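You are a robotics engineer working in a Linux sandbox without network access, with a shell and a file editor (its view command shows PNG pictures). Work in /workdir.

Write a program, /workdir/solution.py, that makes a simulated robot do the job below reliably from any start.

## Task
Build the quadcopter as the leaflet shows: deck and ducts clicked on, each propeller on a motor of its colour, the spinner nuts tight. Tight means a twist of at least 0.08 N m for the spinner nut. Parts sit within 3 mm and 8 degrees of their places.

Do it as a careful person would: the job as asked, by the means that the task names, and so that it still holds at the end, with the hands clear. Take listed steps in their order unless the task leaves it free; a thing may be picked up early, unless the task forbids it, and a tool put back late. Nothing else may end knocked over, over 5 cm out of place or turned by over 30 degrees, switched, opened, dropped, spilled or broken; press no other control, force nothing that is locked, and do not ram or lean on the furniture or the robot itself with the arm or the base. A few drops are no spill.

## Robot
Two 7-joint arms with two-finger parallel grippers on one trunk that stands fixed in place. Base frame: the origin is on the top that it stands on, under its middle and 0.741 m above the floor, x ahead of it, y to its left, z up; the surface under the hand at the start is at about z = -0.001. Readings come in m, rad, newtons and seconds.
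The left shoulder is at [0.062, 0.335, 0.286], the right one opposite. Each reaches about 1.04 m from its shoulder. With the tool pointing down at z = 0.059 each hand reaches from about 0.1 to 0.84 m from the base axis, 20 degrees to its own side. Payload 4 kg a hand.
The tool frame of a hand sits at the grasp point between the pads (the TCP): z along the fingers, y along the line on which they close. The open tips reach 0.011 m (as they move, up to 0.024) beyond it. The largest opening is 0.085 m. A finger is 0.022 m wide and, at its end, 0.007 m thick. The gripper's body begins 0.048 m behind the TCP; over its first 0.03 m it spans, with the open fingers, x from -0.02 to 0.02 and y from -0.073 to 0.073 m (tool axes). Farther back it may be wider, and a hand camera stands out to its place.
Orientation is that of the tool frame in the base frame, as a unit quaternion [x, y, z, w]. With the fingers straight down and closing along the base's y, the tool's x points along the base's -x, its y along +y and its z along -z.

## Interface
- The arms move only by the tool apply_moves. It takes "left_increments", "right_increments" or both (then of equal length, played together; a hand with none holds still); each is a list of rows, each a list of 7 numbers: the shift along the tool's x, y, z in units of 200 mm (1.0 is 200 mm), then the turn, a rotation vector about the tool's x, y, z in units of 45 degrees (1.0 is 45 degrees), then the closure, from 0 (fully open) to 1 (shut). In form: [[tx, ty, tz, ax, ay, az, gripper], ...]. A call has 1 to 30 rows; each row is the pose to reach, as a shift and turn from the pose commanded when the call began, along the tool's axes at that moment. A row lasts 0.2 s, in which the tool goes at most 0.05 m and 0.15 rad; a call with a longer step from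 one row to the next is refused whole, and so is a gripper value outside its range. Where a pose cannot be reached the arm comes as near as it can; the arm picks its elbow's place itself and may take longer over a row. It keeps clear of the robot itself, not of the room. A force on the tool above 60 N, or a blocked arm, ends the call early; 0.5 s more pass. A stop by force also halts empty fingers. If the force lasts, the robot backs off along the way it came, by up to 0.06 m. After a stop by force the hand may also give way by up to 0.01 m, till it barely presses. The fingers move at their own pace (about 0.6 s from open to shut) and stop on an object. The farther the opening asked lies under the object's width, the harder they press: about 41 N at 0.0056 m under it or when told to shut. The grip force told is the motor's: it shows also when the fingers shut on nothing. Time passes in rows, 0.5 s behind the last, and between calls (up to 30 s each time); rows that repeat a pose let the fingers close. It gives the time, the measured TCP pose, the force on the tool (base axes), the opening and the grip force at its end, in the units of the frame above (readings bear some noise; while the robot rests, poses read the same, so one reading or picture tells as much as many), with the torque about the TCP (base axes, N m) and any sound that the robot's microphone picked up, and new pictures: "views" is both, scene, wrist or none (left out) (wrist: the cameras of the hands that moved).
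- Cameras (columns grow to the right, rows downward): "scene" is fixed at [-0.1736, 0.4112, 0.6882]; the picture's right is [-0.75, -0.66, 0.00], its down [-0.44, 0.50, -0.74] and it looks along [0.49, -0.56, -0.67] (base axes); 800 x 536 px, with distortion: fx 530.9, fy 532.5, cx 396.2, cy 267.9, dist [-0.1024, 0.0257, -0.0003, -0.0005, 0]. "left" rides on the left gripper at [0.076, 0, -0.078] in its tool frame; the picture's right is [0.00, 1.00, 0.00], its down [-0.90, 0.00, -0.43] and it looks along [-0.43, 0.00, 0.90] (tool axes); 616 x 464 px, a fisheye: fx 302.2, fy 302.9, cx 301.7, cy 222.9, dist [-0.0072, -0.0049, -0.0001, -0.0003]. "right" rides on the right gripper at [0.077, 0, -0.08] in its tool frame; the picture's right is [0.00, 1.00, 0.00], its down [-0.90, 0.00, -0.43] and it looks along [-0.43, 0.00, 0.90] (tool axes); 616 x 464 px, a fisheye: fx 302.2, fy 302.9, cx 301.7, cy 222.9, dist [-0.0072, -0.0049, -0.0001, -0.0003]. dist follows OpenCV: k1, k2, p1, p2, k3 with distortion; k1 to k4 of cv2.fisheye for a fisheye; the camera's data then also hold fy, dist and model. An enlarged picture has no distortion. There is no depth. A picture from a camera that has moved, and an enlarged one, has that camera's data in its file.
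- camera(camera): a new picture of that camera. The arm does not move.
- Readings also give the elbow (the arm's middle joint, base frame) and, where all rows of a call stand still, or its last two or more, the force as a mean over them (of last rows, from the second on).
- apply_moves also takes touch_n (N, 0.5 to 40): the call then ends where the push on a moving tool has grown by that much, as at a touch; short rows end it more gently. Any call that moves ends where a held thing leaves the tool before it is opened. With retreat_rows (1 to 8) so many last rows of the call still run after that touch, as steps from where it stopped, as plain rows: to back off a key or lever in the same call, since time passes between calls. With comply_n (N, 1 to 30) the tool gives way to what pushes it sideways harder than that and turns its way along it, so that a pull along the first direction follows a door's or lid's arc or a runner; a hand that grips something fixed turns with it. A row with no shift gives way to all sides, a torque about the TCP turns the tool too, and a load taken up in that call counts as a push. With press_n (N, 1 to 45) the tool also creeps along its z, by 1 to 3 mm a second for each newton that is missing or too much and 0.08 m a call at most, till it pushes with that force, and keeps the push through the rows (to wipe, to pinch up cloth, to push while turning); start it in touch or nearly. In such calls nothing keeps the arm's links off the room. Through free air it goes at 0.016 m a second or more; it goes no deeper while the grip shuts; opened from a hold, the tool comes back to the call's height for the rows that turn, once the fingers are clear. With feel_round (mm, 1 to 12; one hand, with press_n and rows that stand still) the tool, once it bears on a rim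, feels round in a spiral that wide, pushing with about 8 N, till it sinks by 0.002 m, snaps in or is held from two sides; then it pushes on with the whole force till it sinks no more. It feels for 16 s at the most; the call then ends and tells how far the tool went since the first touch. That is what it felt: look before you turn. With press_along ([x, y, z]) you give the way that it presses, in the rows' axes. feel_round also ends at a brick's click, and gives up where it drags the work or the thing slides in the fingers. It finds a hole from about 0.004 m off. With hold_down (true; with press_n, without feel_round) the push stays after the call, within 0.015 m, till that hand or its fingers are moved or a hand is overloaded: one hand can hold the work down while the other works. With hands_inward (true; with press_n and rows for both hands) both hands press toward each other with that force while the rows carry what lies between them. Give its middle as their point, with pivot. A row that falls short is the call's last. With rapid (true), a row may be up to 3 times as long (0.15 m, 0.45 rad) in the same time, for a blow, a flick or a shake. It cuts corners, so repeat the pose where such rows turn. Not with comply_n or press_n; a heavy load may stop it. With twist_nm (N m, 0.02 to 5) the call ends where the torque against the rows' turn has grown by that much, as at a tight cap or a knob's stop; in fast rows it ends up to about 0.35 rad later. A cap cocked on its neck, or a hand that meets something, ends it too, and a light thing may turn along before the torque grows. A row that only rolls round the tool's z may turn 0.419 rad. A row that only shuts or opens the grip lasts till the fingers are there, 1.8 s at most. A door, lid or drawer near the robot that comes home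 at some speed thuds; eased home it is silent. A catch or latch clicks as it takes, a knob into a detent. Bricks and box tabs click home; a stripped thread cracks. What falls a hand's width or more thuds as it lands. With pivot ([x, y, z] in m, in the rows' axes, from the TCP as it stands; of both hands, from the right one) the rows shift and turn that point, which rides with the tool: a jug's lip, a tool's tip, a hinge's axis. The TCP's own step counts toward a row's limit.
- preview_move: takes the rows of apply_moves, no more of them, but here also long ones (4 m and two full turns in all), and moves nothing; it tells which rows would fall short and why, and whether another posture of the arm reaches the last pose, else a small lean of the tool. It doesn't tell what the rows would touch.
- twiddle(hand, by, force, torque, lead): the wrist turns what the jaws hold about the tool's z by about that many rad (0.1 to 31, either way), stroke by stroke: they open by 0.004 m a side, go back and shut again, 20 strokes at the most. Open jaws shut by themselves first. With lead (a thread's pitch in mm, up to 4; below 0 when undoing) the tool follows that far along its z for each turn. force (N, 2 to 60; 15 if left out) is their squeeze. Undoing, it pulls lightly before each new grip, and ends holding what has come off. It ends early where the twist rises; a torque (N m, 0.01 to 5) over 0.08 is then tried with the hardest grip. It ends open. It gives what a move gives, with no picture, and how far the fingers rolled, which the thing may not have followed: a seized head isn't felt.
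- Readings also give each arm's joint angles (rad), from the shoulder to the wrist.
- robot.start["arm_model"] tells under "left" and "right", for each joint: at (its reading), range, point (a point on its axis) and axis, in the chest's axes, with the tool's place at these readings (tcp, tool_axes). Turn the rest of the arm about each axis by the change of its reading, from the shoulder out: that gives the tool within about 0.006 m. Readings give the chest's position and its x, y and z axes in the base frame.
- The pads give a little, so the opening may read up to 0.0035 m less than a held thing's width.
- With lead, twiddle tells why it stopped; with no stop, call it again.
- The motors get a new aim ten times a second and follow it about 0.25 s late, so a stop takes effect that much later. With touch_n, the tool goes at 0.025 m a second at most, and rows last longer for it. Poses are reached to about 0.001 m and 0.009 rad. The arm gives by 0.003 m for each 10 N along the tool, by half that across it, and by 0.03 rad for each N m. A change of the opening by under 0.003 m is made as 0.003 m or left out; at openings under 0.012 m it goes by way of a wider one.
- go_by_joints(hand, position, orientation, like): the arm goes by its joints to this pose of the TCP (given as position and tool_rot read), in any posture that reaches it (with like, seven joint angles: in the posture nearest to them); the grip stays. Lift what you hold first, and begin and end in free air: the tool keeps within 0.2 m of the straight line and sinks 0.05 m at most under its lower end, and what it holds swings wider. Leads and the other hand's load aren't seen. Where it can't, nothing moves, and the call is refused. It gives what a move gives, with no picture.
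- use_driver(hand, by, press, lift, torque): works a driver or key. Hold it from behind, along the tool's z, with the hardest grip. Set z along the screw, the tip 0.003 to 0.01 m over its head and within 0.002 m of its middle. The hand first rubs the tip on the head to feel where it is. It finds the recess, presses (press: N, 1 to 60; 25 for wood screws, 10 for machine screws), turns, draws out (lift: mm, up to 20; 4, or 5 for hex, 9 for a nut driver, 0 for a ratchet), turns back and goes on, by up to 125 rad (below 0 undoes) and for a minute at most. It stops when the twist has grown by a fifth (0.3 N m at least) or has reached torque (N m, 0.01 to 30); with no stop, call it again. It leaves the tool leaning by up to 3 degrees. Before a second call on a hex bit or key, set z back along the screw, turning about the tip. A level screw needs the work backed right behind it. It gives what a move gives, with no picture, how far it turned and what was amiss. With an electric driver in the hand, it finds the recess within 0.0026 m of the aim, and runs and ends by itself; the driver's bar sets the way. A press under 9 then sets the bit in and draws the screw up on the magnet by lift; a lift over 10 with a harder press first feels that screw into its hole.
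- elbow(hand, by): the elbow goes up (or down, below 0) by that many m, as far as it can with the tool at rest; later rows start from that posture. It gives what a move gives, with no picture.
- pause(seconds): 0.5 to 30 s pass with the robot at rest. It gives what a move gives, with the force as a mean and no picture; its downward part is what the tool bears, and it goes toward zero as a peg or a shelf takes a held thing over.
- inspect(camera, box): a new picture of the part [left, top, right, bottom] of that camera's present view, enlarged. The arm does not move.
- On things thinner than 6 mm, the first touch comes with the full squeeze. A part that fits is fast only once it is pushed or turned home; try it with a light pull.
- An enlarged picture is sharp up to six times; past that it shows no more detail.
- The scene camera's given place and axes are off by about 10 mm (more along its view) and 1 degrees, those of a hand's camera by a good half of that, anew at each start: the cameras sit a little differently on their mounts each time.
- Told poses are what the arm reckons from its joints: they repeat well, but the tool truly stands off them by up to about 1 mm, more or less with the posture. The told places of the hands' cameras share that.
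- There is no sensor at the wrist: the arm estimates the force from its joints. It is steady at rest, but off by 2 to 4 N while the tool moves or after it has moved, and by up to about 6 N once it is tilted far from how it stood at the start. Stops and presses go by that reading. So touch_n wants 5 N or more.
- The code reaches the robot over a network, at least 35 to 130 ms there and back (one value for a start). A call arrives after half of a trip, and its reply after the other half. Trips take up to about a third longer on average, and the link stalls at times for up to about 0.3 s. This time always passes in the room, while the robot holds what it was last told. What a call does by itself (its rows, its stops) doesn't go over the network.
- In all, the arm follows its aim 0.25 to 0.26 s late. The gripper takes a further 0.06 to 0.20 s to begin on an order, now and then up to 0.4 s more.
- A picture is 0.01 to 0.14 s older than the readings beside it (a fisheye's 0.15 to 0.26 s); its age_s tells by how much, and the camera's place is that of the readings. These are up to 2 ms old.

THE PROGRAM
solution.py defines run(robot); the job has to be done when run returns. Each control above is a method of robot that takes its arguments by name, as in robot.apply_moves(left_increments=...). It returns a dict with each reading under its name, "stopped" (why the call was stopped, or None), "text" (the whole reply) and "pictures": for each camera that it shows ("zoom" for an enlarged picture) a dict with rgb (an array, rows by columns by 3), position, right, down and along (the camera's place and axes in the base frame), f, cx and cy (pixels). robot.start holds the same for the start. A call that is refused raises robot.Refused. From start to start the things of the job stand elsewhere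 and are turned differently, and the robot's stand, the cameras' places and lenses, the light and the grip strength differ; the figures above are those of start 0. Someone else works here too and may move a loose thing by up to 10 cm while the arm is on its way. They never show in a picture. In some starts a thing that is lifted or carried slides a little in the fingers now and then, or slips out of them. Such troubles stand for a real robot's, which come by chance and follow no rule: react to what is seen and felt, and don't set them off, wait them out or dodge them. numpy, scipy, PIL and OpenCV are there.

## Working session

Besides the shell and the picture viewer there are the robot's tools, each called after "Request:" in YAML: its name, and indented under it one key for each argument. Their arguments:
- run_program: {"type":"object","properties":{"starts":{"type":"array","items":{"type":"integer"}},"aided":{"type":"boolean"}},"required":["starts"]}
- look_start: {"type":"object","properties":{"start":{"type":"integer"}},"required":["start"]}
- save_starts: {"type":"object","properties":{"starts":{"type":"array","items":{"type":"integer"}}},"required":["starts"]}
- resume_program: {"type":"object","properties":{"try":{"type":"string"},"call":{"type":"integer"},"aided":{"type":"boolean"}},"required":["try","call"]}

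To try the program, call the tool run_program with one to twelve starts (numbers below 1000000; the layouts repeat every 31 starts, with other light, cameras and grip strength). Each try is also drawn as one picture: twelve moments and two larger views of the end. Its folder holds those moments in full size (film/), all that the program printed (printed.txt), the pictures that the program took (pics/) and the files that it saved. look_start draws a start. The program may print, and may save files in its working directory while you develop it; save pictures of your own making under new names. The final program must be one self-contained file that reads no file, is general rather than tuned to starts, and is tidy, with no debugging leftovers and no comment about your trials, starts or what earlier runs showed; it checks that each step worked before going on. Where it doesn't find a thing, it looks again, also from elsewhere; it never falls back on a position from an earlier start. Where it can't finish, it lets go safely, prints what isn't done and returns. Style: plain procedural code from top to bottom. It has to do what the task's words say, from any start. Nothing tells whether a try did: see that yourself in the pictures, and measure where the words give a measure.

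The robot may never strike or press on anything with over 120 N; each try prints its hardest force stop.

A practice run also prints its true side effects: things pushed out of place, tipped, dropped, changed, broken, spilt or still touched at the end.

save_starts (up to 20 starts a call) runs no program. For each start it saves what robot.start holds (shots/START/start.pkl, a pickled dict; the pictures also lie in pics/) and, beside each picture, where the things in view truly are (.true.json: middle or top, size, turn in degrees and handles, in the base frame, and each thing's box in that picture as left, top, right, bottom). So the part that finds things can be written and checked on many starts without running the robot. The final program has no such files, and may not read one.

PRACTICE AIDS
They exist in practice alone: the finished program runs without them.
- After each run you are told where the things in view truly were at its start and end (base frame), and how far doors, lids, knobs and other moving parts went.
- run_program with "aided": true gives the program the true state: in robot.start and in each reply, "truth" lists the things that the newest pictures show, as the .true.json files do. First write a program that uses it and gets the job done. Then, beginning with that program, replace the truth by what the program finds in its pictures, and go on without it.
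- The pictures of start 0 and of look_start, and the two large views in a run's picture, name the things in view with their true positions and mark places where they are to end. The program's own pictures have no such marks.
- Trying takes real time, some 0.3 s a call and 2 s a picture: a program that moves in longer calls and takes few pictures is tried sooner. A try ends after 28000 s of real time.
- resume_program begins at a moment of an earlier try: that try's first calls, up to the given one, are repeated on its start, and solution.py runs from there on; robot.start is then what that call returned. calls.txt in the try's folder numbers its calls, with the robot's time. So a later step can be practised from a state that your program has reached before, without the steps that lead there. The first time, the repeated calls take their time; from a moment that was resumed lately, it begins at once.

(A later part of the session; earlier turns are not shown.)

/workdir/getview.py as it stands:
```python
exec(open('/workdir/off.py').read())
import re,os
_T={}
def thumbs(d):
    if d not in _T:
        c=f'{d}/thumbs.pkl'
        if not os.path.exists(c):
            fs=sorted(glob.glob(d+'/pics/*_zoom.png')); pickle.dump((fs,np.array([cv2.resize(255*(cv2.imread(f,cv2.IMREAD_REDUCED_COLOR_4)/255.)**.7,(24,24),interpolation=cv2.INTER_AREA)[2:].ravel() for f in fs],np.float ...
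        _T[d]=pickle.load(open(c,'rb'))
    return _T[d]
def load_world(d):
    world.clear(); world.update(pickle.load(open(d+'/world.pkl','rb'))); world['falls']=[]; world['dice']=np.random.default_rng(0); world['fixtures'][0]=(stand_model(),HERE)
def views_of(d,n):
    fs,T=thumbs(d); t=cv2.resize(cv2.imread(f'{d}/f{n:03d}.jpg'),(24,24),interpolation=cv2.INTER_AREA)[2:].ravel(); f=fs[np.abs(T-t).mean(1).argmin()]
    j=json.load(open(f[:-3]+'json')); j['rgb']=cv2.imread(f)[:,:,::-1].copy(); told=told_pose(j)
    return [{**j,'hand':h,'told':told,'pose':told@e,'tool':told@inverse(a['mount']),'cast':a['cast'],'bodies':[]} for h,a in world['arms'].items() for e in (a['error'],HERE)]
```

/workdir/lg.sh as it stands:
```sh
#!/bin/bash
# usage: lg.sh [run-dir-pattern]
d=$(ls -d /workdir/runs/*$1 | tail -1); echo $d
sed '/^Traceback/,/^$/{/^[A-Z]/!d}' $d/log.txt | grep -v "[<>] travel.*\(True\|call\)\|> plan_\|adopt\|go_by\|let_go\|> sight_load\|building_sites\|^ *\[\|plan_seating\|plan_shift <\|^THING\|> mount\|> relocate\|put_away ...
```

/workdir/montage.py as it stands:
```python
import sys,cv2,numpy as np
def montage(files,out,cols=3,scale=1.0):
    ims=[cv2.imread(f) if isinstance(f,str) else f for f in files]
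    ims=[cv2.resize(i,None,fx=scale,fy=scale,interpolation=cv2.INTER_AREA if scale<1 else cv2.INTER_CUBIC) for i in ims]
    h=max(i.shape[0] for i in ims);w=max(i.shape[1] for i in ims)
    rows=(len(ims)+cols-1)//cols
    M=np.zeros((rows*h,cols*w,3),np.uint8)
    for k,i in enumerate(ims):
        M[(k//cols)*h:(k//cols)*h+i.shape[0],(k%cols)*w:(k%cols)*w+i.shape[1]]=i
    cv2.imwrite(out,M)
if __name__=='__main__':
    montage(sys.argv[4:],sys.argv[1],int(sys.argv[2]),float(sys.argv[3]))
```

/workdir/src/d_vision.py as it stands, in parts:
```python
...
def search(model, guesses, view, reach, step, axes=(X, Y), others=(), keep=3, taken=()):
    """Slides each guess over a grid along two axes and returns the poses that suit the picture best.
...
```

View /workdir/tmp/m1.png

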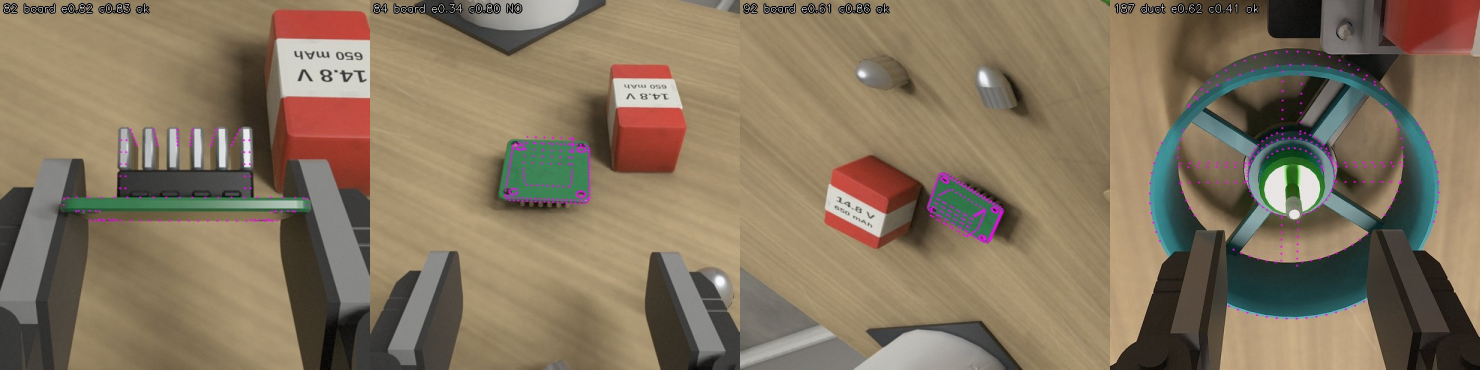

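```bash
cd /workdir && for s in 39 50; do bash lg.sh 033_start$s | awk '/STAGED DROP nut/{p=1} p' | grep -v "SWING\|frame+\|> sweep\|> lift\|sight_load\|plan_shift\|recognise.*False" | grep -v "fit.*NO" | cut -c1-200 | head -90; done
```

```text
 STAGED DROP nut [439.93 -53.91 83.93] yaw 26.9 tilt 0.3 frame [391.71 8.24 -2.51] yaw -74.6 tilt 0.2
 < insert False (13.0s)
< mount False (28.6s)
==== ADVANCE ['nut'] call 977
> find_lost [call 977 t 1724.8]
 > look_round <nut lost [439.93 -53.91 83.83] yaw 26.9 tilt 0.3> [call 977 t 1724.8]
 > look_at [439.95 -53.96 -2.98] 230 1.3142243594258485 [call 977 t 1724.8]
 fit 275 nut e1.00 c1.00 ok [415.92 -64.74 2.19] yaw 112.1 tilt 37.8 moved [-0.32 0.08 0.1 ]
 recognise left nut [439.95 -53.96 17.02] {'askew': True} True 32.5s
 > take_hold <nut loose [ 249.88 -123.49 4.9 ] yaw 77.9 tilt 90.0> <plan right w16.3 o32.3 cost 8.72 hold [-20.18 -0. 17.54] yaw 0.0 tilt 120.0 target [205. -10. -2.98] yaw 122.7 tilt 0.0> [call 983 t
 < take_hold False (14.1s)
< relocate False (14.1s)
==== ADVANCE ['nut'] call 988
> find_lost [call 988 t 1769.2]
 > look_round <nut lost [ 249.88 -123.49 4.9 ] yaw 77.9 tilt 90.0> [call 988 t 1769.2]
 > look_at [ 252.12 -113.02 -2.98] 230 -1.0998696867008904 [call 988 t 1769.2]
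 fit 278 nut e0.82 c1.00 ok [ 198.83 -113.22 9.44] yaw 71.4 tilt 117.0 moved [-0.59 0.58 -0.01]
 recognise right nut [ 200.06 -104.72 4.89] True 2.1s
 > look_at [ 201.87 -104.18 -2.98] 130 [call 992 t 1775.1]
 fit 279 nut e0.84 c1.00 ok [ 198.77 -112.34 9.45] yaw 71.6 tilt 117.0 moved [-1.17 -0.58 0. ]
 recognise right nut [ 199.32 -104.99 4.89] True 1.8s
 > take_hold <nut loose [274.19 -53.58 4.86] yaw 150.8 tilt 90.0> <plan left w16.3 o32.3 cost 10.94 hold [-20.18 -0. 17.54] yaw 0.0 tilt 120.0 target [235. -25. -2.98] yaw 28.9 tilt 0.0> [call 996 t 1
 < take_hold False (10.2s)
< relocate False (10.2s)
==== ADVANCE ['nut'] call 1003
> find_lost [call 1003 t 1798.1]
 > look_round <nut lost [274.19 -53.58 4.86] yaw 150.8 tilt 90.0> [call 1003 t 1798.1]
 > look_at [264.85 -48.36 -2.98] 230 0.988788220236354 [call 1003 t 1798.1]
 > look_at [264.85 -48.36 -2.98] 310 0.17775607670312654 [call 1010 t 1809.7]
 fit 290 nut e0.78 c1.00 ok [ 110.18 -376.54 10.01] yaw 87.1 tilt 117.0 moved [ 3.12 -1.75 -0. ]
 recognise left nut [ 111.33 -369.11 5.45] True 0.9s
 > look_at [ 110.66 -367.02 -2.98] 130 [call 1019 t 1832.1]
 > look_at [ 138.62 -320.58 -2.98] 310 2.0737591556771813 [call 1026 t 1855.5]
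 > look_at [ 536.12 -232.46 -2.98] 310 2.0737591556771813 [call 1031 t 1868.8]
 > look_at [488.54 -17.81 -2.98] 310 2.0737591556771813 [call 1035 t 1878.4]
 > look_at [ 91.03 -105.94 -2.98] 310 2.0737591556771813 [call 1038 t 1883.0]
 fit 298 nut e0.85 c1.00 ok [ 10.62 284.83 4.88] yaw -2.9 tilt 90.0 moved [ 0.6 -1.07 -0.01]
 recognise right nut [ 19.34 284.22 4.89] True 0.5s
 > look_at [ 21.31 284.28 -2.98] 130 [call 1044 t 1887.6]
 > look_at [ 43.42 108.85 -2.98] 310 2.0737591556771813 [call 1049 t 1899.6]
 > look_at [439.59 196.68 -2.98] 310 2.0737591556771813 [call 1055 t 1906.2]
 > look_at [392.37 411.55 -2.98] 310 2.0737591556771813 [call 1059 t 1912.0]
 > look_at [ -4.2 323.63 -2.98] 310 2.0737591556771813 [call 1066 t 1928.2]
 > take_hold <nut loose [ 198.77 -112.34 9.45] yaw 71.6 tilt 117.0> <plan left w16.3 o32.3 cost 2.06 hold [-16.4 -0. -0.04] yaw 0.0 tilt 70.0 target [237.16 -35.48 5.17] yaw 101.6 tilt 90.0> [call 107
 < take_hold False (12.5s)
< relocate False (12.5s)
==== ADVANCE ['nut'] call 1080
> find_lost [call 1080 t 1974.5]
 > look_round <nut lost [ 198.77 -112.34 9.45] yaw 71.6 tilt 117.0> [call 1080 t 1974.5]
 > look_at [ 201.77 -103.3 -2.98] 230 0.9326104519088974 [call 1080 t 1974.5]
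 fit 308 nut e0.81 c1.00 ok [ 198.92 -111.97 10. ] yaw 71.0 tilt 117.0 moved [-0.41 -0.02 -0.01]
 recognise left nut [ 199.91 -102.91 5.45] True 1.0s
 fit 309 nut e0.80 c1.00 ok [425.88 -22.66 10.02] yaw 124.2 tilt 117.0 moved [1.04 1.01 0.01]
 recognise left nut [412.2 -23.05 5.45] True 3.7s
 > look_round <nut loose [425.88 -22.66 10.02] yaw 124.2 tilt 117.0> [call 1085 t 1982.2]
 > look_at [ 202.02 -102.95 -2.98] 130 [call 1085 t 1982.2]
 fit 310 nut e0.78 c1.00 ok [ 198.97 -112.08 9.99] yaw 71.2 tilt 117.0 moved [ 1.95 -1.31 -0.02]
 recognise left nut [ 202.99 -101.01 5.45] True 1.3s
 > look_at [420.51 -14.78 -2.98] 130 [call 1089 t 1990.9]
 > look_at [ 138.65 -320.72 -2.98] 310 -1.365982259314528 [call 1093 t 1995.6]
 > look_at [ 535.26 -232.8 -2.98] 310 -1.365982259314528 [call 1101 t 2004.0]
 > look_at [488.07 -17.92 -2.98] 310 -1.365982259314528 [call 1109 t 2019.2]
 fit 319 nut e0.69 c0.68 ok [379.24 -20.96 5.45] yaw -35.9 tilt 90.0 moved [0.32 0.8 0. ]
 recognise left nut [398.99 -24.71 5.45] True 2.9s
 > look_at [387.91 -27.23 -2.98] 130 [call 1113 t 2026.3]
 > look_at [ 91.12 -105.73 -2.98] 310 -1.365982259314528 [call 1118 t 2036.0]
 fit 324 nut e0.74 c1.00 ok [ 12.71 283.46 5.44] yaw -1.4 tilt 90.0 moved [-0.43 0. -0.01]
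 recognise left nut [ 22.64 278.65 5.45] True 1.2s
 > look_at [ 23.41 283.2 -2.98] 130 [call 1124 t 2045.0]
 > look_at [ 43.48 109.07 -2.98] 310 -1.365982259314528 [call 1129 t 2058.7]
 > look_at [440.41 197.07 -2.98] 310 -1.365982259314528 [call 1135 t 2067.3]
 > look_at [393.28 411.96 -2.98] 310 -1.365982259314528 [call 1139 t 2075.4]
 fit 328 nut e0.72 c1.00 ok [111.88 282.88 9.19] yaw 87.9 tilt 94.9 moved [3.24 1.29 6.38]
 recognise left nut [109.19 292.54 5.45] True 1.2s
 > look_at [112.27 293.53 -2.98] 130 [call 1143 t 2080.3]
 > look_at [ -4.16 323.85 -2.98] 310 -1.365982259314528 [call 1146 t 2088.4]
 > take_hold <nut loose [ 198.97 -112.08 9.99] yaw 71.2 tilt 117.0> <plan right w16.3 o32.3 cost 2.47 hold [-19.88 -0. 4.8 ] yaw 0.0 tilt 90.0 target [231.55 -35.13 5.17] yaw 71.2 tilt 90.0> [call 115
 fit 333 nut e0.81 c1.00 ok [ 199.44 -112.83 9.57] yaw 71.8 tilt 117.0 moved [ 0.46 -0.75 0.12]
 fit 334 nut e0.82 c1.00 ok [ 198.84 -112.09 9.46] yaw 71.8 tilt 117.0 moved [-0.6 0.75 0.01]
 #1164 {'touch_n': 7} pos [203.4 -99.7 24.9] F [-1.2, 3.0, 2.7] open 0.0324 0.1 []
 < take_hold True (16.5s)
 < lift True (3.5s)
 > set_down right [231.55 -35.13 5.17] yaw 71.2 tilt 90.0 [call 1166 t 2132.2]
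 fit 335 nut e0.81 c1.00 ok [231.81 -35.29 40.94] yaw 71.4 tilt 90.5 moved [ 0.08 -0.04 -0.03]
 #1171 {'touch_n': 8} pos [233.1 -30.3 30.9] F [-0.7, 1.9, 2.4] open 0.0156 50.0 []
 #1172 {'touch_n': 7} pos [233. -30.2 25.3] F [-0.4, 1.3, 2.6] open 0.0156 49.4 []
 fit 336 nut e0.80 c1.00 ok [231.13 -35.09 4.93] yaw 71.0 tilt 90.0 moved [-0.41 0.04 0.04]
 < set_down True (15.3s)
< relocate True (35.3s)
==== ADVANCE ['nut'] call 1175
 STAGED DROP nut [379.68 -97.22 84.1 ] yaw -119.8 tilt 0.3 frame [ 304.93 -189.06 -5.48] yaw 14.5 tilt 0.0
 < insert False (4.6s)
< mount False (16.7s)
==== ADVANCE ['nut'] call 623
> find_lost [call 623 t 1103.3]
 > look_round <nut lost [379.68 -97.22 84. ] yaw -119.8 tilt 0.3> [call 623 t 1103.3]
 > look_at [379.73 -97.23 -5.79] 230 1.544414599341828 [call 623 t 1103.3]
 fit 202 nut e0.85 c1.00 ok [ 539.02 -119.75 7.05] yaw 128.5 tilt 117.0 moved [0.45 0.41 0.01]
 recognise left nut [ 535.58 -112.18 2.48] True 4.0s
 > look_at [ 533.09 -112.29 -5.79] 130 [call 627 t 1111.7]
 > look_at [ 165.11 -437.77 -5.79] 310 0.22378248628343256 [call 632 t 1119.6]
 fit 206 nut e0.75 c1.00 ok [ 280.23 -182.99 6.79] yaw 160.9 tilt 117.0 moved [ 0. 0.11 -0.01]
 recognise right nut [ 273.4 -189.23 2.24] True 7.5s
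 > look_at [ 271.22 -179.88 -5.79] 130 [call 638 t 1129.4]
 > look_at [ 562.53 -344.19 -5.79] 310 0.22378248628343256 [call 641 t 1140.8]
 fit 207 nut e0.65 c1.00 ok [ 537.04 -120.58 -5.92] yaw 0.0 tilt 0.0 moved [ 0.25 -0.34 -0.01]
 recognise right nut [ 534.89 -113.92 2.24] True 2.3s
 > look_at [ 537.04 -120.58 -5.79] 130 [call 645 t 1145.6]
 fit 208 nut e0.88 c1.00 ok [ 538.45 -120.64 6.78] yaw 128.4 tilt 117.0 moved [ 0.25 0.41 -0.01]
 recognise right nut [ 533.01 -113.09 2.24] True 1.4s
 > take_hold <nut loose [459.43 -91.84 2.25] yaw -3.3 tilt 90.0> <plan right w16.3 o32.3 cost 0.51 hold [-18.28 -0. 6. ] yaw 0.0 tilt 90.0 target [424.13 -18.94 2.36] yaw 56.7 tilt 90.0> [call 649 t 1
 fit 209 nut e0.78 c1.00 ok [459.61 -91.84 2.25] yaw -3.5 tilt 90.0 moved [0.18 0. 0.01]
 fit 210 nut e0.85 c1.00 ok [459.21 -92.09 2.3 ] yaw -3.6 tilt 90.0 moved [-0.4 -0.25 0.06]
 #656 {'touch_n': 7} pos [465.6 -92.4 20. ] F [2.7, 2.7, 1.6] open 0.032 0.1 []
 < take_hold True (15.1s)
 < lift True (2.5s)
 > set_down right [424.13 -18.94 2.36] yaw 56.7 tilt 90.0 [call 658 t 1181.5]
 fit 211 nut e0.84 c1.00 ok [424.42 -19.12 38.24] yaw 57.1 tilt 90.4 moved [ 0.44 0.06 -0.05]
 #663 {'touch_n': 8} pos [427.2 -14.1 26.3] F [1.7, 1.3, 1.6] open 0.0163 43.9 []
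 #664 {'touch_n': 7} pos [427.4 -13.7 20.3] F [0.2, 0.3, 1.4] open 0.0163 43.7 []
 fit 212 nut e0.80 c1.00 ok [422.39 -17.53 2.28] yaw 57.3 tilt 90.0 moved [0.67 0.21 0.04]
 < set_down True (12.5s)
< relocate True (30.2s)
==== ADVANCE ['nut'] call 667
 > take_hold <nut loose [422.39 -17.53 2.28] yaw 57.3 tilt 90.0> <plan right w16.3 o32.3 cost 8.49 hold [-20.18 -0. 17.54] yaw 0.0 tilt 120.0 target [430. -10. -5.79] yaw 117.5 tilt 0.0> [call 667 t 1
 fit 213 nut e0.78 c1.00 ok [422.52 -17.39 2.24] yaw 56.8 tilt 90.0 moved [0.13 0.14 0.01]
 fit 214 nut e0.76 c1.00 ok [422.43 -17.38 2.12] yaw 57.3 tilt 90.0 moved [-0.09 0.01 -0.11]
 #675 {'touch_n': 7} pos [431.5 -2.3 22.4] F [0.6, -0.6, -0.4] open 0.0326 0.0 []
 < take_hold True (10.3s)
 < lift True (3.1s)
 > set_down right [430. -10. -5.79] yaw 117.5 tilt 0.0 [call 677 t 1214.0]
 fit 215 nut e0.81 c1.00 ok [430.44 -10.73 29.61] yaw 116.9 tilt 1.1 moved [ 0.05 -0.03 -0.14]
 #683 {'touch_n': 8} pos [439. -28. 22.5] F [2.7, 2.5, 1.8] open 0.0156 43.4 []
 #684 {'touch_n': 7} pos [439.2 -28.2 16.6] F [1.7, 2.8, 2.6] open 0.0156 43.7 []
 fit 216 nut e0.82 c1.00 ok [429.27 -10.44 -5.82] yaw 117.4 tilt 0.0 moved [-0.73 -0.44 0.09]
 < set_down True (20.6s)
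< relocate True (34.0s)
==== ADVANCE ['nut'] call 687
 > take_hold <nut loose [429.27 -10.44 -5.82] yaw 117.4 tilt 0.0> <plan right w16.3 o32.3 cost 2.72 hold [ 0. -0. 27.88] yaw -90.0 tilt 180.0 target [68. 50. 36.] yaw -30.0 tilt 0.0> [call 687 t 1233.
 fit 217 nut e0.69 c1.00 ok [429.94 -11.24 -5.91] yaw 117.4 tilt 0.0 moved [ 0.66 -0.8 0. ]
 fit 218 nut e0.78 c1.00 ok [429.55 -11.36 -5.89] yaw 117.5 tilt 0.0 moved [-0.39 -0.12 0.03]
 #696 {'touch_n': 7} pos [429.9 -11.3 22. ] F [2.3, 2.9, 0.9] open 0.0333 0.0 []
 < take_hold True (13.8s)
 < lift True (3.4s)
 > insert right [68. 50. 39.6] yaw -30.0 tilt 0.0 [call 698 t 1260.5]
 STAGED DROP nut [ 374.44 -101.82 82.41] yaw 9.7 tilt 0.2 frame [ 304.93 -189.06 -5.48] yaw 14.5 tilt 0.0
 < insert False (9.2s)
< mount False (26.9s)
==== ADVANCE ['nut'] call 703
> find_lost [call 703 t 1270.8]
 > look_round <nut lost [ 374.44 -101.82 82.41] yaw 9.7 tilt 0.2> [call 703 t 1270.8]
 > look_at [ 374.45 -101.85 -5.79] 230 -1.9814866998797902 [call 703 t 1270.8]
 fit 220 nut e0.78 c1.00 ok [358.98 -89.62 -3.95] yaw 0.1 tilt 22.2 moved [-1.41 0.98 -0.55]
 recognise right nut [ 374.45 -101.85 14.21] {'askew': True} True 29.2s
 > take_hold <nut loose [ 526.34 -136.8 2.22] yaw 124.7 tilt 90.0> <plan right w23.2 o39.2 cost 1.17 hold [-20.01 0. 9.5 ] yaw -90.0 tilt 90.0 target [436.09 -18.8 2.36] yaw 124.7 tilt 90.0> [call 708
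 < take_hold False (16.4s)
< relocate False (16.4s)
==== ADVANCE ['nut'] call 712
> find_lost [call 712 t 1313.2]
 > look_round <nut lost [ 526.34 -136.8 2.22] yaw 124.7 tilt 90.0> [call 712 t 1313.2]
 > look_at [ 520.25 -128. -5.79] 230 -1.7303915529692557 [call 712 t 1313.2]
 fit 223 nut e0.78 c1.00 ok [ 530.83 -109.35 -7.65] yaw 58.7 tilt 28.8 moved [ 2.4 3.23 -6.53]
 > look_at [ 520.25 -128. -5.79] 310 0.6250797255005396 [call 716 t 1321.4]
 > look_at [ 520.25 -128. -5.79] 150 -1.6109630803278026 [call 720 t 1344.8]
 fit 225 nut e0.81 c1.00 ok [ 532.04 -111.63 -5.9 ] yaw 30.7 tilt 21.1 moved [ 0.15 1.42 -2.5 ]
 > look_at [ 165.11 -437.77 -5.79] 310 0.5679423216334523 [call 724 t 1354.7]
 fit 227 nut e0.78 c1.00 ok [ 274.43 -177.88 -5.91] yaw 20.6 tilt 0.0 moved [0.01 0.25 0.01]
 recognise right nut [ 273.41 -187.29 2.24] True 4.1s
 > look_at [ 274.43 -177.88 -5.79] 130 [call 730 t 1382.4]
 > look_at [ 562.53 -344.19 -5.79] 310 0.5679423216334523 [call 733 t 1392.2]
 > look_at [ 512.1 -130.04 -5.79] 310 0.5679423216334523 [call 736 t 1397.2]
 > look_at [ 114.69 -223.62 -5.79] 310 0.5679423216334523 [call 742 t 1400.6]
 > look_at [63.64 -9.63 -5.79] 310 0.5679423216334523 [call 745 t 1409.3]
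 fit 231 nut e0.72 c0.73 ok [ 353.17 -177.31 6.8 ] yaw -100.2 tilt 117.0 moved [0.21 0.27 0. ]
 recognise right nut [ 353.18 -189.12 2.24] True 4.3s
 > look_at [ 351.49 -186.69 -5.79] 130 [call 749 t 1414.8]
 > look_at [461.68 84.1 -5.79] 310 0.5679423216334523 [call 752 t 1422.4]
 fit 232 nut e0.77 c1.00 ok [147.19 247.41 2.24] yaw -167.1 tilt 90.0 moved [-1.57 0.45 0.01]
 recognise right nut [130.91 247.11 2.24] True 1.3s
 > look_at [136.77 245.01 -5.79] 130 [call 756 t 1427.8]
```

```bash
cd /workdir && grep "fit \(27[5-7]\|28[0-3]\|30[5-7]\) " runs/033_start39/log.txt | cut -c1-150;  grep "fit \(20[2-4]\|22[0-6]\) " runs/033_start50/log.txt | cut -c1-150; python3 montage.py tmp/m1.png 5 0.5 runs/033_start39/f{275,276,277,280,281,306,307}.jpg runs/033_start50/f{203,220,221,222,223,225,227,231}.jpg
```

```text
    fit 275 nut e1.00 c1.00 ok [415.92 -64.74   2.19] yaw 112.1 tilt 37.8 moved [-0.32  0.08  0.1 ]
    fit 276 nut e0.00 c0.00 NO [ 246.65 -133.34    4.89] yaw 106.4 tilt 90.0 moved [-0.12 -0.46  0.  ]
    fit 277 nut e0.16 c0.00 NO [217.98 -95.18   9.44] yaw -37.6 tilt 117.0 moved [-0.37  1.33 -0.  ]
    fit 280 nut e0.00 c0.00 NO [274.06 -69.17   5.45] yaw 123.2 tilt 90.0 moved [-0.09  0.26 -0.  ]
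    fit 281 nut e0.14 c0.00 NO [289.34 -63.27   5.45] yaw 78.5 tilt 90.0 moved [-0.96  0.09 -0.  ]
      fit 282 nut e0.47 c1.00 NO [499.53 211.59  10.01] yaw -146.6 tilt 117.0 moved [1.16 0.43 0.  ]
      fit 283 nut e0.41 c1.00 NO [ 115.19 -286.11    5.45] yaw 180.0 tilt 90.0 moved [0.45 0.59 0.  ]
      fit 305 nut e0.21 c1.00 NO [514.3  202.21  10.01] yaw 61.8 tilt 117.0 moved [-0.76 -0.47 -0.  ]
    fit 306 nut e0.73 c0.00 NO [ 198.62 -111.88   10.  ] yaw 71.5 tilt 117.0 moved [-0.15  0.46 -0.02]
    fit 307 nut e0.29 c0.83 NO [ 198.86 -114.87    5.45] yaw 75.6 tilt 90.0 moved [-1.42  0.58 -0.01]
      fit 202 nut e0.85 c1.00 ok [ 539.02 -119.75    7.05] yaw 128.5 tilt 117.0 moved [0.45 0.41 0.01]
      fit 203 nut e0.35 c0.89 NO [ 533.33 -117.46   -5.67] yaw 20.6 tilt 0.0 moved [-0.54 -0.69  0.01]
      fit 204 nut e0.34 c0.27 NO [ 524.62 -288.68   -5.67] yaw -0.0 tilt 0.0 moved [ 0.37  0.38 -0.  ]
    fit 220 nut e0.78 c1.00 ok [358.98 -89.62  -3.95] yaw 0.1 tilt 22.2 moved [-1.41  0.98 -0.55]
    fit 221 nut e0.24 c0.25 NO [ 537.89 -119.43    2.24] yaw 166.8 tilt 90.0 moved [0.35 1.34 0.  ]
    fit 222 nut e0.34 c1.00 NO [ 532.97 -111.5    -5.92] yaw 0.0 tilt 0.0 moved [-0.4  -1.02 -0.  ]
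    fit 223 nut e0.78 c1.00 ok [ 530.83 -109.35   -7.65] yaw 58.7 tilt 28.8 moved [ 2.4   3.23 -6.53]
      fit 224 nut e0.42 c1.00 NO [ 572.64 -199.46    2.23] yaw 13.9 tilt 90.0 moved [-0.47  0.9  -0.  ]
    fit 225 nut e0.81 c1.00 ok [ 532.04 -111.63   -5.9 ] yaw 30.7 tilt 21.1 moved [ 0.15  1.42 -2.5 ]
      fit 226 nut e0.57 c0.30 NO [ 223.69 -210.4     6.8 ] yaw 147.5 tilt 117.0 moved [-0.75  0.65  0.  ]
```

View /workdir/tmp/m1.png

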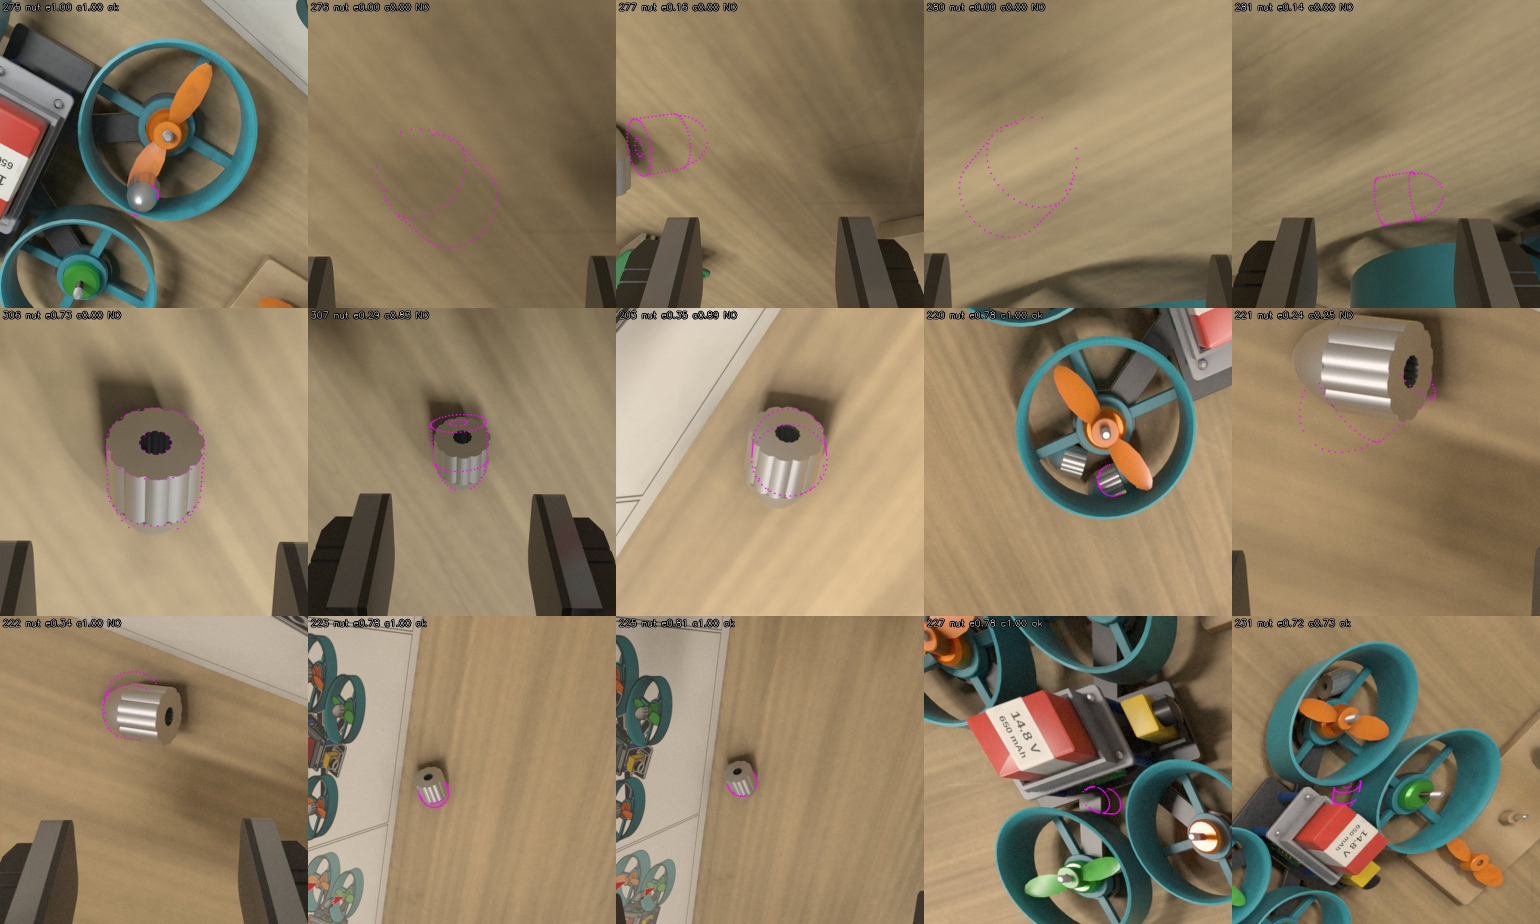

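```bash
cd /workdir && cat > tmp/nd.py <<'EOF'
import glob,re,numpy as np
for d in sorted(glob.glob('/workdir/runs/02[456]*')+glob.glob('/workdir/runs/03[123]*')):
    try: L=open(d+'/log.txt').read().splitlines()
    except: continue
    kind=None;fr=None;ph=None;pk=None;staged=False
    for i,l in enumerate(L):
        s=l.strip()
        m=re.match(r'> (pick|take_hold) <(\w+) \w+ \[([^\]]*)\]',s)
        if m: kind=m.group(2); pk=np.array(m.group(3).split(),float); ph='pick'; staged=False; t0=float(re.findall(r't ([\d.]+)\]',s)[-1])
        m=re.match(r'fit \d+ frame\+? .* ok \[([^\]]*)\]',s)
        if m: fr=np.array(m.group(1).split(),float)
        m=re.match(r'> (insert|set_down|press_home|tighten|make_fast)',s)
        if m: ph=m.group(1)
        if 'STAGED' in s: staged=True
        if 'left the tool' in s and ph in('pick','insert','set_down') and not staged:
            p=np.array(re.search(r'pos \[([^\]]*)\]',s).group(1).split(),float)
            print(d[-11:],kind,ph,s.split()[1],'pos',p,'from pick %.0f'%np.linalg.norm((p-pk)[:2]),'from frame %.0f'%(np.linalg.norm((p-fr)[:2]) if fr is not None else -1))
EOF
python3 tmp/nd.py; grep -n "fit(" src/*.py | grep -v "\[view\]"
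```

```text
/024_start0 deck insert go_by_joints pos [354.6  95.  129.8] from pick 15 from frame 246
/024_start0 nut pick apply_moves pos [ 313.4 -329.2   34.9] from pick 21 from frame 192
/024_start0 nut set_down apply_moves pos [ 501.1 -198.4  257. ] from pick 21 from frame 227
/024_start1 duct insert go_by_joints pos [298.8  93.9 177.8] from pick 148 from frame 270
/024_start3 nut pick apply_moves pos [501.9  68.3  28.3] from pick 23 from frame 173
/024_start4 nut set_down go_by_joints pos [ 487.  -199.7  226.1] from pick 266 from frame 176
025_start14 nut set_down go_by_joints pos [243.9  49.4 208.6] from pick 290 from frame 160
/025_start2 nut pick apply_moves pos [ 556.3 -359.2   57.9] from pick 6 from frame 372
026_start31 nut set_down go_by_joints pos [464.3 -83.9 321.8] from pick 39 from frame 192
026_start35 camera set_down go_by_joints pos [ 135.1 -487.7   94.4] from pick 14 from frame 295
026_start35 nut insert go_by_joints pos [ 429.6 -485.5  111.2] from pick 225 from frame 128
026_start40 nut set_down go_by_joints pos [404.5 -52.4 155.1] from pick 425 from frame 165
026_start40 nut pick apply_moves pos [446.9 -19.3  54.6] from pick 17 from frame 212
026_start41 nut set_down go_by_joints pos [429.4  84.4 115.8] from pick 479 from frame 203
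026_start41 nut insert go_by_joints pos [409.6 118.6 123.1] from pick 38 from frame 231
026_start42 board pick apply_moves pos [385.8 -40.6  54.3] from pick 1 from frame 260
026_start42 nut insert go_by_joints pos [ 435.3 -121.2  115.1] from pick 123 from frame 196
026_start44 battery pick apply_moves pos [ 116.5 -183.2   59.2] from pick 1 from frame 323
026_start44 battery insert go_by_joints pos [ 227.4 -160.6  127.9] from pick 118 from frame 214
026_start45 nut set_down go_by_joints pos [230.1  33.7  82.8] from pick 18 from frame 171
031_start36 nut set_down go_by_joints pos [611.5 -12.6 199.5] from pick 114 from frame 377
031_start36 nut set_down go_by_joints pos [311.  -41.4 223.5] from pick 276 from frame 217
031_start50 board insert go_by_joints pos [ 286.6 -200.   104.6] from pick 152 from frame 21
031_start51 battery pick apply_moves pos [ 580.8 -440.5   83.1] from pick 2 from frame 352
031_start51 battery insert go_by_joints pos [ 578.  -444.3  109.6] from pick 4 from frame 353
031_start51 nut pick apply_moves pos [ 282.  -466.5   71.4] from pick 17 from frame 284
031_start51 nut set_down go_by_joints pos [367.2 -40.2 120.7] from pick 7 from frame 149
032_start31 battery pick apply_moves pos [ 352.4 -456.5   70.8] from pick 1 from frame 327
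032_start35 camera set_down go_by_joints pos [ 428.8 -332.4  177.5] from pick 335 from frame 39
032_start36 frame pick apply_moves pos [ 327.1 -305.    51.6] from pick 3 from frame 3
032_start40 camera set_down go_by_joints pos [ 364.9 -242.6  170.9] from pick 152 from frame 29
032_start44 camera insert go_by_joints pos [380.3  70.3 127.1] from pick 1 from frame 129
032_start44 camera pick apply_moves pos [427.1  88.3  52.2] from pick 24 from frame 151
032_start50 camera insert go_by_joints pos [ 432.9 -228.6  124.7] from pick 67 from frame 136
032_start50 deck set_down go_by_joints pos [ 307.5 -359.3  228.9] from pick 26 from frame 168
033_start35 nut set_down go_by_joints pos [490.5 -86.2  98.7] from pick 44 from frame 257
033_start36 deck set_down apply_moves pos [115.4 147.8  59.1] from pick 626 from frame 458
033_start36 battery pick apply_moves pos [ 406.3 -581.9   77.1] from pick 2 from frame 332
033_start41 board insert go_by_joints pos [ 366.2 -117.3  159.6] from pick 261 from frame 8
src/d_vision.py:143:def fit(model, pose, views, spread, axes=HERE, others=(), reaches=(1.5, 0.9, 0.55, 0.35)):
src/d_vision.py:181:def best_fit(model, poses, views, spread, **more):
src/d_vision.py:182:    fits = [fit(model, pose, views, spread, **more) for pose in poses]
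src/f_measure.py:191:    def misfit(values):
src/j_main.py:70:    found = best_fit(model, starts, [portrait(hand, model, place, 8)], spread, others=neighbours(thing, place[:3, 3]),
```

```bash
cd /workdir && cat dev/dbg.py; ls dev; cat off.py; cat tmp/c1.py | head -40
```

```text
import time as _time, pickle as _pickle, traceback as _tb
np.set_printoptions(suppress=True, precision=2, linewidth=170)
_D = dict(n=0, depth=0, calls=0, truth=[], t0=_time.time(), last=None)
_NAMES = {'orange propeller': 'orange', 'small camera': 'camera', 'quadcopter frame': 'frame', 'spinner nut': 'nut', 'flight battery': 'battery',
          'flight board': 'board', 'propeller duct': 'duct', 'battery deck': 'deck', 'green propeller': 'green'}
def _p(*a):
    with open('log.txt', 'a') as f: f.write('  ' * _D['depth'] + ' '.join(str(x) for x in a) + '\n')
def _ps(p): return f"{p[:3,3]} yaw {(yaw_of(p) if abs(p[2,0])<0.8 else np.arctan2(p[1,2],p[0,2]))/DEG:.1f} tilt {np.degrees(np.arccos(np.clip(p[2,2],-1,1))):.1f}"
def _fmt(a):
    if isinstance(a, np.ndarray): return _ps(a) if a.shape == (4, 4) else str(a)[:80]
    if isinstance(a, dict):
        if 'kind' in a and 'pose' in a: return f"<{a['kind']} {a.get('state')} {_fmt(a['pose'])}>"
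        if 'hand' in a and 'cost' in a: return f"<plan {a['hand']} w{a['width']} o{a.get('opening')} cost {a['cost']:.2f} hold {_ps(a['tool'])} target {_ps(a['target']) if 'target' in a else ''}>"
        return '{..}'
    if callable(a): return 'fn'
    return str(a)[:80]
def _overlay(v, items, text=''):
    im = (255 * (v['rgb'][:, :, ::-1] / 255.) ** 0.7).astype(np.uint8).copy()
    for m, p, o in items:
        P, N = contours(m, p, v, o)
        for u in project(v, P): cv2.circle(im, (int(u[0] * 8), int(u[1] * 8)), 9, (255, 0, 255), -1, cv2.LINE_AA, 3)
    cv2.putText(im, text, (5, 20), 0, 0.6, (0, 0, 0), 3); cv2.putText(im, text, (5, 20), 0, 0.6, (255, 255, 255), 1)
    return im
_fit = fit
def fit(model, pose, views, spread, axes=HERE, others=(), **k):
    r = _fit(model, pose, views, spread, axes, others, **k); r['_dbg'] = (model, views, others, pose); return r
_agrees = agrees
def agrees(found, *a, **k):
    ok = _agrees(found, *a, **k)
    if '_dbg' in found and found is not _D['last']:
        _D['last'] = found; _D['n'] += 1
        model, views, others, first = found['_dbg']
        name = next((n for n in KINDS if KINDS[n]['model'] is model), 'frame+')
        text = f"{_D['n']} {name} e{found['edges']:.2f} c{found['colours']:.2f} {'ok' if ok else 'NO'}"
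        _p('fit', text, _ps(found['pose']), 'moved', found['pose'][:3, 3] - first[:3, 3])
        cv2.imwrite(f"f{_D['n']:03d}.jpg", _overlay(views[-1], [(model, found['pose'], others)], text), [1, 85])
    return ok
def _wrap(name):
    f = globals()[name]
    def g(*a, **k):
        t = _time.time()
        _p(f"> {name}", *[_fmt(x) for x in a], *[f"{n}={_fmt(x)}" for n, x in k.items()], f"[call {_D['calls']} t {world['readings'].get('time_s')}]")
        _D['depth'] += 1
        try: r = f(*a, **k)
        finally: _D['depth'] -= 1
        extra = ''
        if name == 'sight_load' and r: extra = 'held ' + _ps(world['arms'][a[0]]['load'][1])
        _p(f"< {name}", _fmt(r), extra, f"({_time.time()-t:.1f}s)")
        return r
    globals()[name] = g
for _n in 'calibrate take_hold lift set_down insert plan_seating plan_shift sight_load let_go travel adopt press_home tighten check_seat survey find look_round fit_part clear_away steady_frame'.split():
    if _n in globals(): _wrap(_n)
class _Robot:
    def __init__(s, r): s.r = r; s.start = r.start; s.Refused = r.Refused
    def __getattr__(s, n):
        def g(**k):
            try: r = getattr(s.r, n)(**k)
            except s.Refused as e: _p('REFUSED', n, e, *([joints_of(k['hand']), np.array(k['like']), 1000 * np.array(k['position'])] if 'like' in k else [])); raise
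            _D['calls'] += 1
            if r.get('truth'): _D['truth'] = r['truth']
            extra = [l for l in r['text'].split('\n') if l and not l.startswith(('time_s', 'left_', 'right_', 'chest', 'truth', 'left joints', 'right joints', 'stops so far', 'hardest press', 'head pan'))]
            opts = {a: b for a, b in k.items() if 'increments' not in a}
            if n not in ('inspect', 'camera') and (extra or r['stopped'] or (opts and n != 'go_by_joints')):
                h = k.get('hand') or ('left' if 'left_increments' in k else 'right')
                _p(f"#{_D['calls']} {n} {opts if n!='go_by_joints' else ''} pos", 1000 * np.array(r.get(h + '_position', [0])), 'F', r.get(h + '_wrist_force'), 'M', r.get(h + '_moment'), 'open', r.get(h + '_opening'), r.get(h + '_grasp_force'), 'STOP' if r['stopped'] else '', extra)
            return r
        return g
def _save_world(name):
    for t in world['things']: t.pop('view', None)
    _pickle.dump({k: v for k, v in world.items() if k not in ('robot', 'views')}, open(name, 'wb'))
def _snap(hand, name, centre=None, radius=110):
    v = close_up(hand, middle_of(things_of('frame')[0]) if centre is None else centre, radius)
    cv2.imwrite(name + '.jpg', _overlay(v, [], name), [1, 88])
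def _truth_pose(t, table=None):
    k = _NAMES[t['name']]; c = 1000 * np.array(t['centre']); foot = 1000 * t['foot_top_z'][0]
    p = shift(c[0], c[1], foot) @ turn(Z * t['yaw'] * DEG)
    if k == 'nut' and t['tilt'] > 45: p = p @ KINDS['nut']['rests'][0]
    if k == 'camera': p = p @ shift(0, 5.5, 0)
    return k, p
def _load_world(robot, path):
    world.clear(); world.update(_pickle.load(open(path, 'rb'))); world['robot'] = robot; world['views'] = []
    note(robot.start)
_D['zooms'] = []
_recognise = recognise
def recognise(view, thing, spot, *a, **k):
    t = _time.time(); r = _recognise(view, thing, spot, *a, **k); _p('recognise', view['hand'], thing['kind'], spot, k or '', r, f'{_time.time()-t:.1f}s')
    return r
for _n in 'look_at reconsider sweep mount relocate put_away find_lost building_sites'.split(): _wrap(_n)
def _report():
    _p('TIME', world['readings'].get('time_s'), 'calls', _D['calls'], 'real', round(_time.time() - _D['t0']))
    for t in world['things']: _p('THING', t['kind'], t['state'], _ps(t['pose']) if t['pose'] is not None else '')
    for h, a in world['arms'].items(): _p('ARM', h, a['calibrated'], a['error'][:3, 3], 1000 * rotvec_of(a['error']), round(a['table'], 2))
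    if world['room']: _p('ROOM', {k: round(float(v)) for k, v in world['room'].items() if np.ndim(v) == 0}, yaw_of(world['room']['axes']) / DEG)
def _map(name):
    R = world['room']; im = np.zeros((*CELLS.shape[:2], 3), np.uint8); best = np.full(CELLS.shape[:2], 1e9)
    for v in world['views']:
        d = np.where(v['seen'], np.linalg.norm((CELLS - v['pose'][:3, 3])[..., :2], axis=2), 1e9); m = d < best; best[m] = d[m]
        im[m] = sample(v['rgb'], v['pixels'])[m][:, ::-1]
    im = cv2.resize(im, None, fx=2, fy=2)
    def line(mask, col):
        cv2.drawContours(im, cv2.findContours(cv2.resize(mask.astype(np.uint8), None, fx=2, fy=2, interpolation=0), cv2.RETR_LIST, 1)[0], -1, col, 1)
    line(R['inside'], (255, 255, 0)); line(R['clutter'] == 0, (0, 0, 255))
    P = lambda p: tuple(int(x) for x in (2 * (p - CELLS[0, 0]) / CELL)[1::-1])
    for t in things_of(None, 'loose', 'seated'): cv2.circle(im, P(middle_of(t)), int(KINDS[t['kind']]['radius'] / 2) + 2, (0, 255, 0), 1)
    for v in world['views']: cv2.drawMarker(im, P(v['pose'][:3, 3]), (255, 255, 255) if v['hand'] == 'right' else (255, 0, 255), 0, 8)
    im = im[::-1, ::-1][30:560, 40:].copy(); cv2.putText(im, name + ' ' + ' '.join(t['kind'] for t in things_of(None, 'lost')), (5, 20), 0, 0.6, (255, 255, 255), 1)
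    cv2.imwrite(name + '.png', im); return im
_run = run
def run(robot):
    try: _run(_Robot(robot))
    except Exception: _p(_tb.format_exc()); raise
    finally:
        _report(); _map('map_end')
_survey = survey
def survey():
    _survey(); _report(); _map('map'); _save_world('world.pkl')
_advance = advance
def advance(jobs):
    _p('==== ADVANCE', [j[0] for j in jobs], 'call', _D['calls'])
    if world['falls']: _pickle.dump(dict(things=[{k: v for k, v in t.items() if k != 'view'} for t in world['things']], jobs=jobs, **{k: world.get(k) for k in 'readings falls taken site slot'.split()}), open(f"state{_D['calls']}.pkl", 'wb'))
    _advance(jobs)
_check_seat = check_seat
def check_seat(hand, thing, seat):
    r = _check_seat(hand, thing, seat)
    if _D['last']: _p('SEAT', thing['kind'], r, _ps(inverse(things_of('frame')[0]['pose'] @ seat) @ _D['last']['pose']))
    return r
_swing = swing
def swing(hand, joints, pose=None):
    j, t, c = joints_of(hand), world['readings']['time_s'], _D['calls']
    t0 = world['robot'].r.pause(seconds=0.5)['time_s'] if _D.get('timing') else t
    r = _swing(hand, joints, pose)
    if _D['calls'] == c + 1 and (_D.get('timing') or np.abs(joints_of(hand) - joints).max() > 0.1):
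        _p('SWING', hand, 'delta', joints - j, 'max %.2f' % np.abs(joints - j).max(), 'time %.1f' % (world['readings']['time_s'] - t0), 'joint err %.3f' % np.abs(joints_of(hand) - joints).max(), 'pose err', '' if pose is None else np.round(gap(pose, tool_pose(hand)), 3))
    return r

_tighten = tighten
def tighten(hand):
    j = joints_of(hand); r = _tighten(hand); _p('TWIDDLE joints', j, '->', joints_of(hand)); return r
for _n in 'slide_leaflet make_room make_fast keep_to_frame'.split(): _wrap(_n)
dbg.py
t1.py
t2.py
t3.py
t4.py
t5.py
t6.py
t7.py
t8.py
t9.py
import pickle,glob,json,sys,time
exec(''.join(open(f).read() for f in sorted(glob.glob('/workdir/src/*.py'))))
class FakeRobot:
    class Refused(Exception):pass
    def __init__(s,n): s.start=pickle.load(open(f'/workdir/shots/{n}/start.pkl','rb'))
NAMES = {'orange propeller': 'orange', 'small camera': 'camera', 'quadcopter frame': 'frame', 'spinner nut': 'nut', 'flight battery': 'battery',
          'flight board': 'board', 'propeller duct': 'duct', 'battery deck': 'deck', 'green propeller': 'green'}
np.set_printoptions(suppress=True, precision=2, linewidth=170)
def truth_pose(t):
    k = NAMES[t['name']]; c = 1000 * np.array(t['centre']); foot = 1000 * t['foot_top_z'][0]
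    p = shift(c[0], c[1], foot) @ turn(Z * t['yaw'] * DEG)
    if k == 'nut' and t['tilt'] > 45: p = p @ KINDS['nut']['rests'][0]
    if k == 'camera': p = p @ shift(0, 5.5, 0)
    return k, p
def truth(n):
    out={}
    for f in glob.glob(f'/workdir/shots/{n}/pics/*.true.json'):
        for t in json.load(open(f))['things']: out[(t['name'],tuple(t['centre']))]=t
    return list(out.values())
def ps(p): return f"{p[:3,3]} yaw {yaw_of(p)/DEG:.1f} tilt {np.degrees(np.arccos(np.clip(p[2,2],-1,1))):.1f}"
exec(open('/workdir/getview.py').read())
def case(d,n,name,spot,frame,hand,seated=(),askew=True,reach=50):
    load_world('runs/'+d); fr=things_of('frame')[0]; fr['pose']=shift(*frame[:3])@turn(Z*frame[3]*DEG); world['site']=fr['pose']
    for s,k in seated:
        nm,seat=STEPS[s][k]; things_of(nm,'loose')[0].update(state='seated',on_frame=seat,pose=fr['pose']@seat)
    t=things_of(name,'loose')[0]; t['state']='lost'; spot=np.array(spot,float); world['falls']=[(name,spot)]
    v=[v for v in views_of('runs/'+d,n) if v['hand']==hand][0]
    global agrees
    def agrees(f,least=.52,_a=A): print('   e%.2f c%.2f'%(f['edges'],f['colours']),ps(f['pose'])); return _a(f,least)
    t0=time.time(); r=recognise(v,t,spot,reach,askew); print(d,name,r,'%.0fs'%(time.time()-t0))
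    if r:
        for rest in next_rests(t):
            H=holds(t,t['pose'],shift(0,0,world['table'])@rest,False); W=ways_to_pick(t,shift(0,0,world['table'])@rest,False)
            print('    holds',len(H),'ways',len(W),'best room',[round(max(hand_room(h,[stations(t['pose']@x['tool'])[0]],x['width']+x['slack']+8,ignore=[t])[0] for x in H),1) for h in HANDS] if H else '')
    return t
A=agrees
if __name__=='__main__':
  case('032_start50',58,'board',(277,-199,14.6),(303.1,-189.1,-5.7,14.7),'left')
  case('032_start46',75,'board',(328.5,-124.7,.7),(376.5,15.7,-5.2,-91.3),'left',askew=False,reach=8)
  case('032_start39',97,'deck',(324,-12,17),(389,10,-3,-75),'left',[(0,0),(0,1)])
  case('032_start34',114,'battery',(458,-128,6),(367,-30,-8,-70),'right',askew=False,reach=25)
  case('032_start50',116,'battery',(465,-226,9),(292,-192,-5.7,11),'right',askew=False,reach=8)
  case('032_start50',130,'battery',(465,-226,14),(292,-192,-5.7,11),'right')
```

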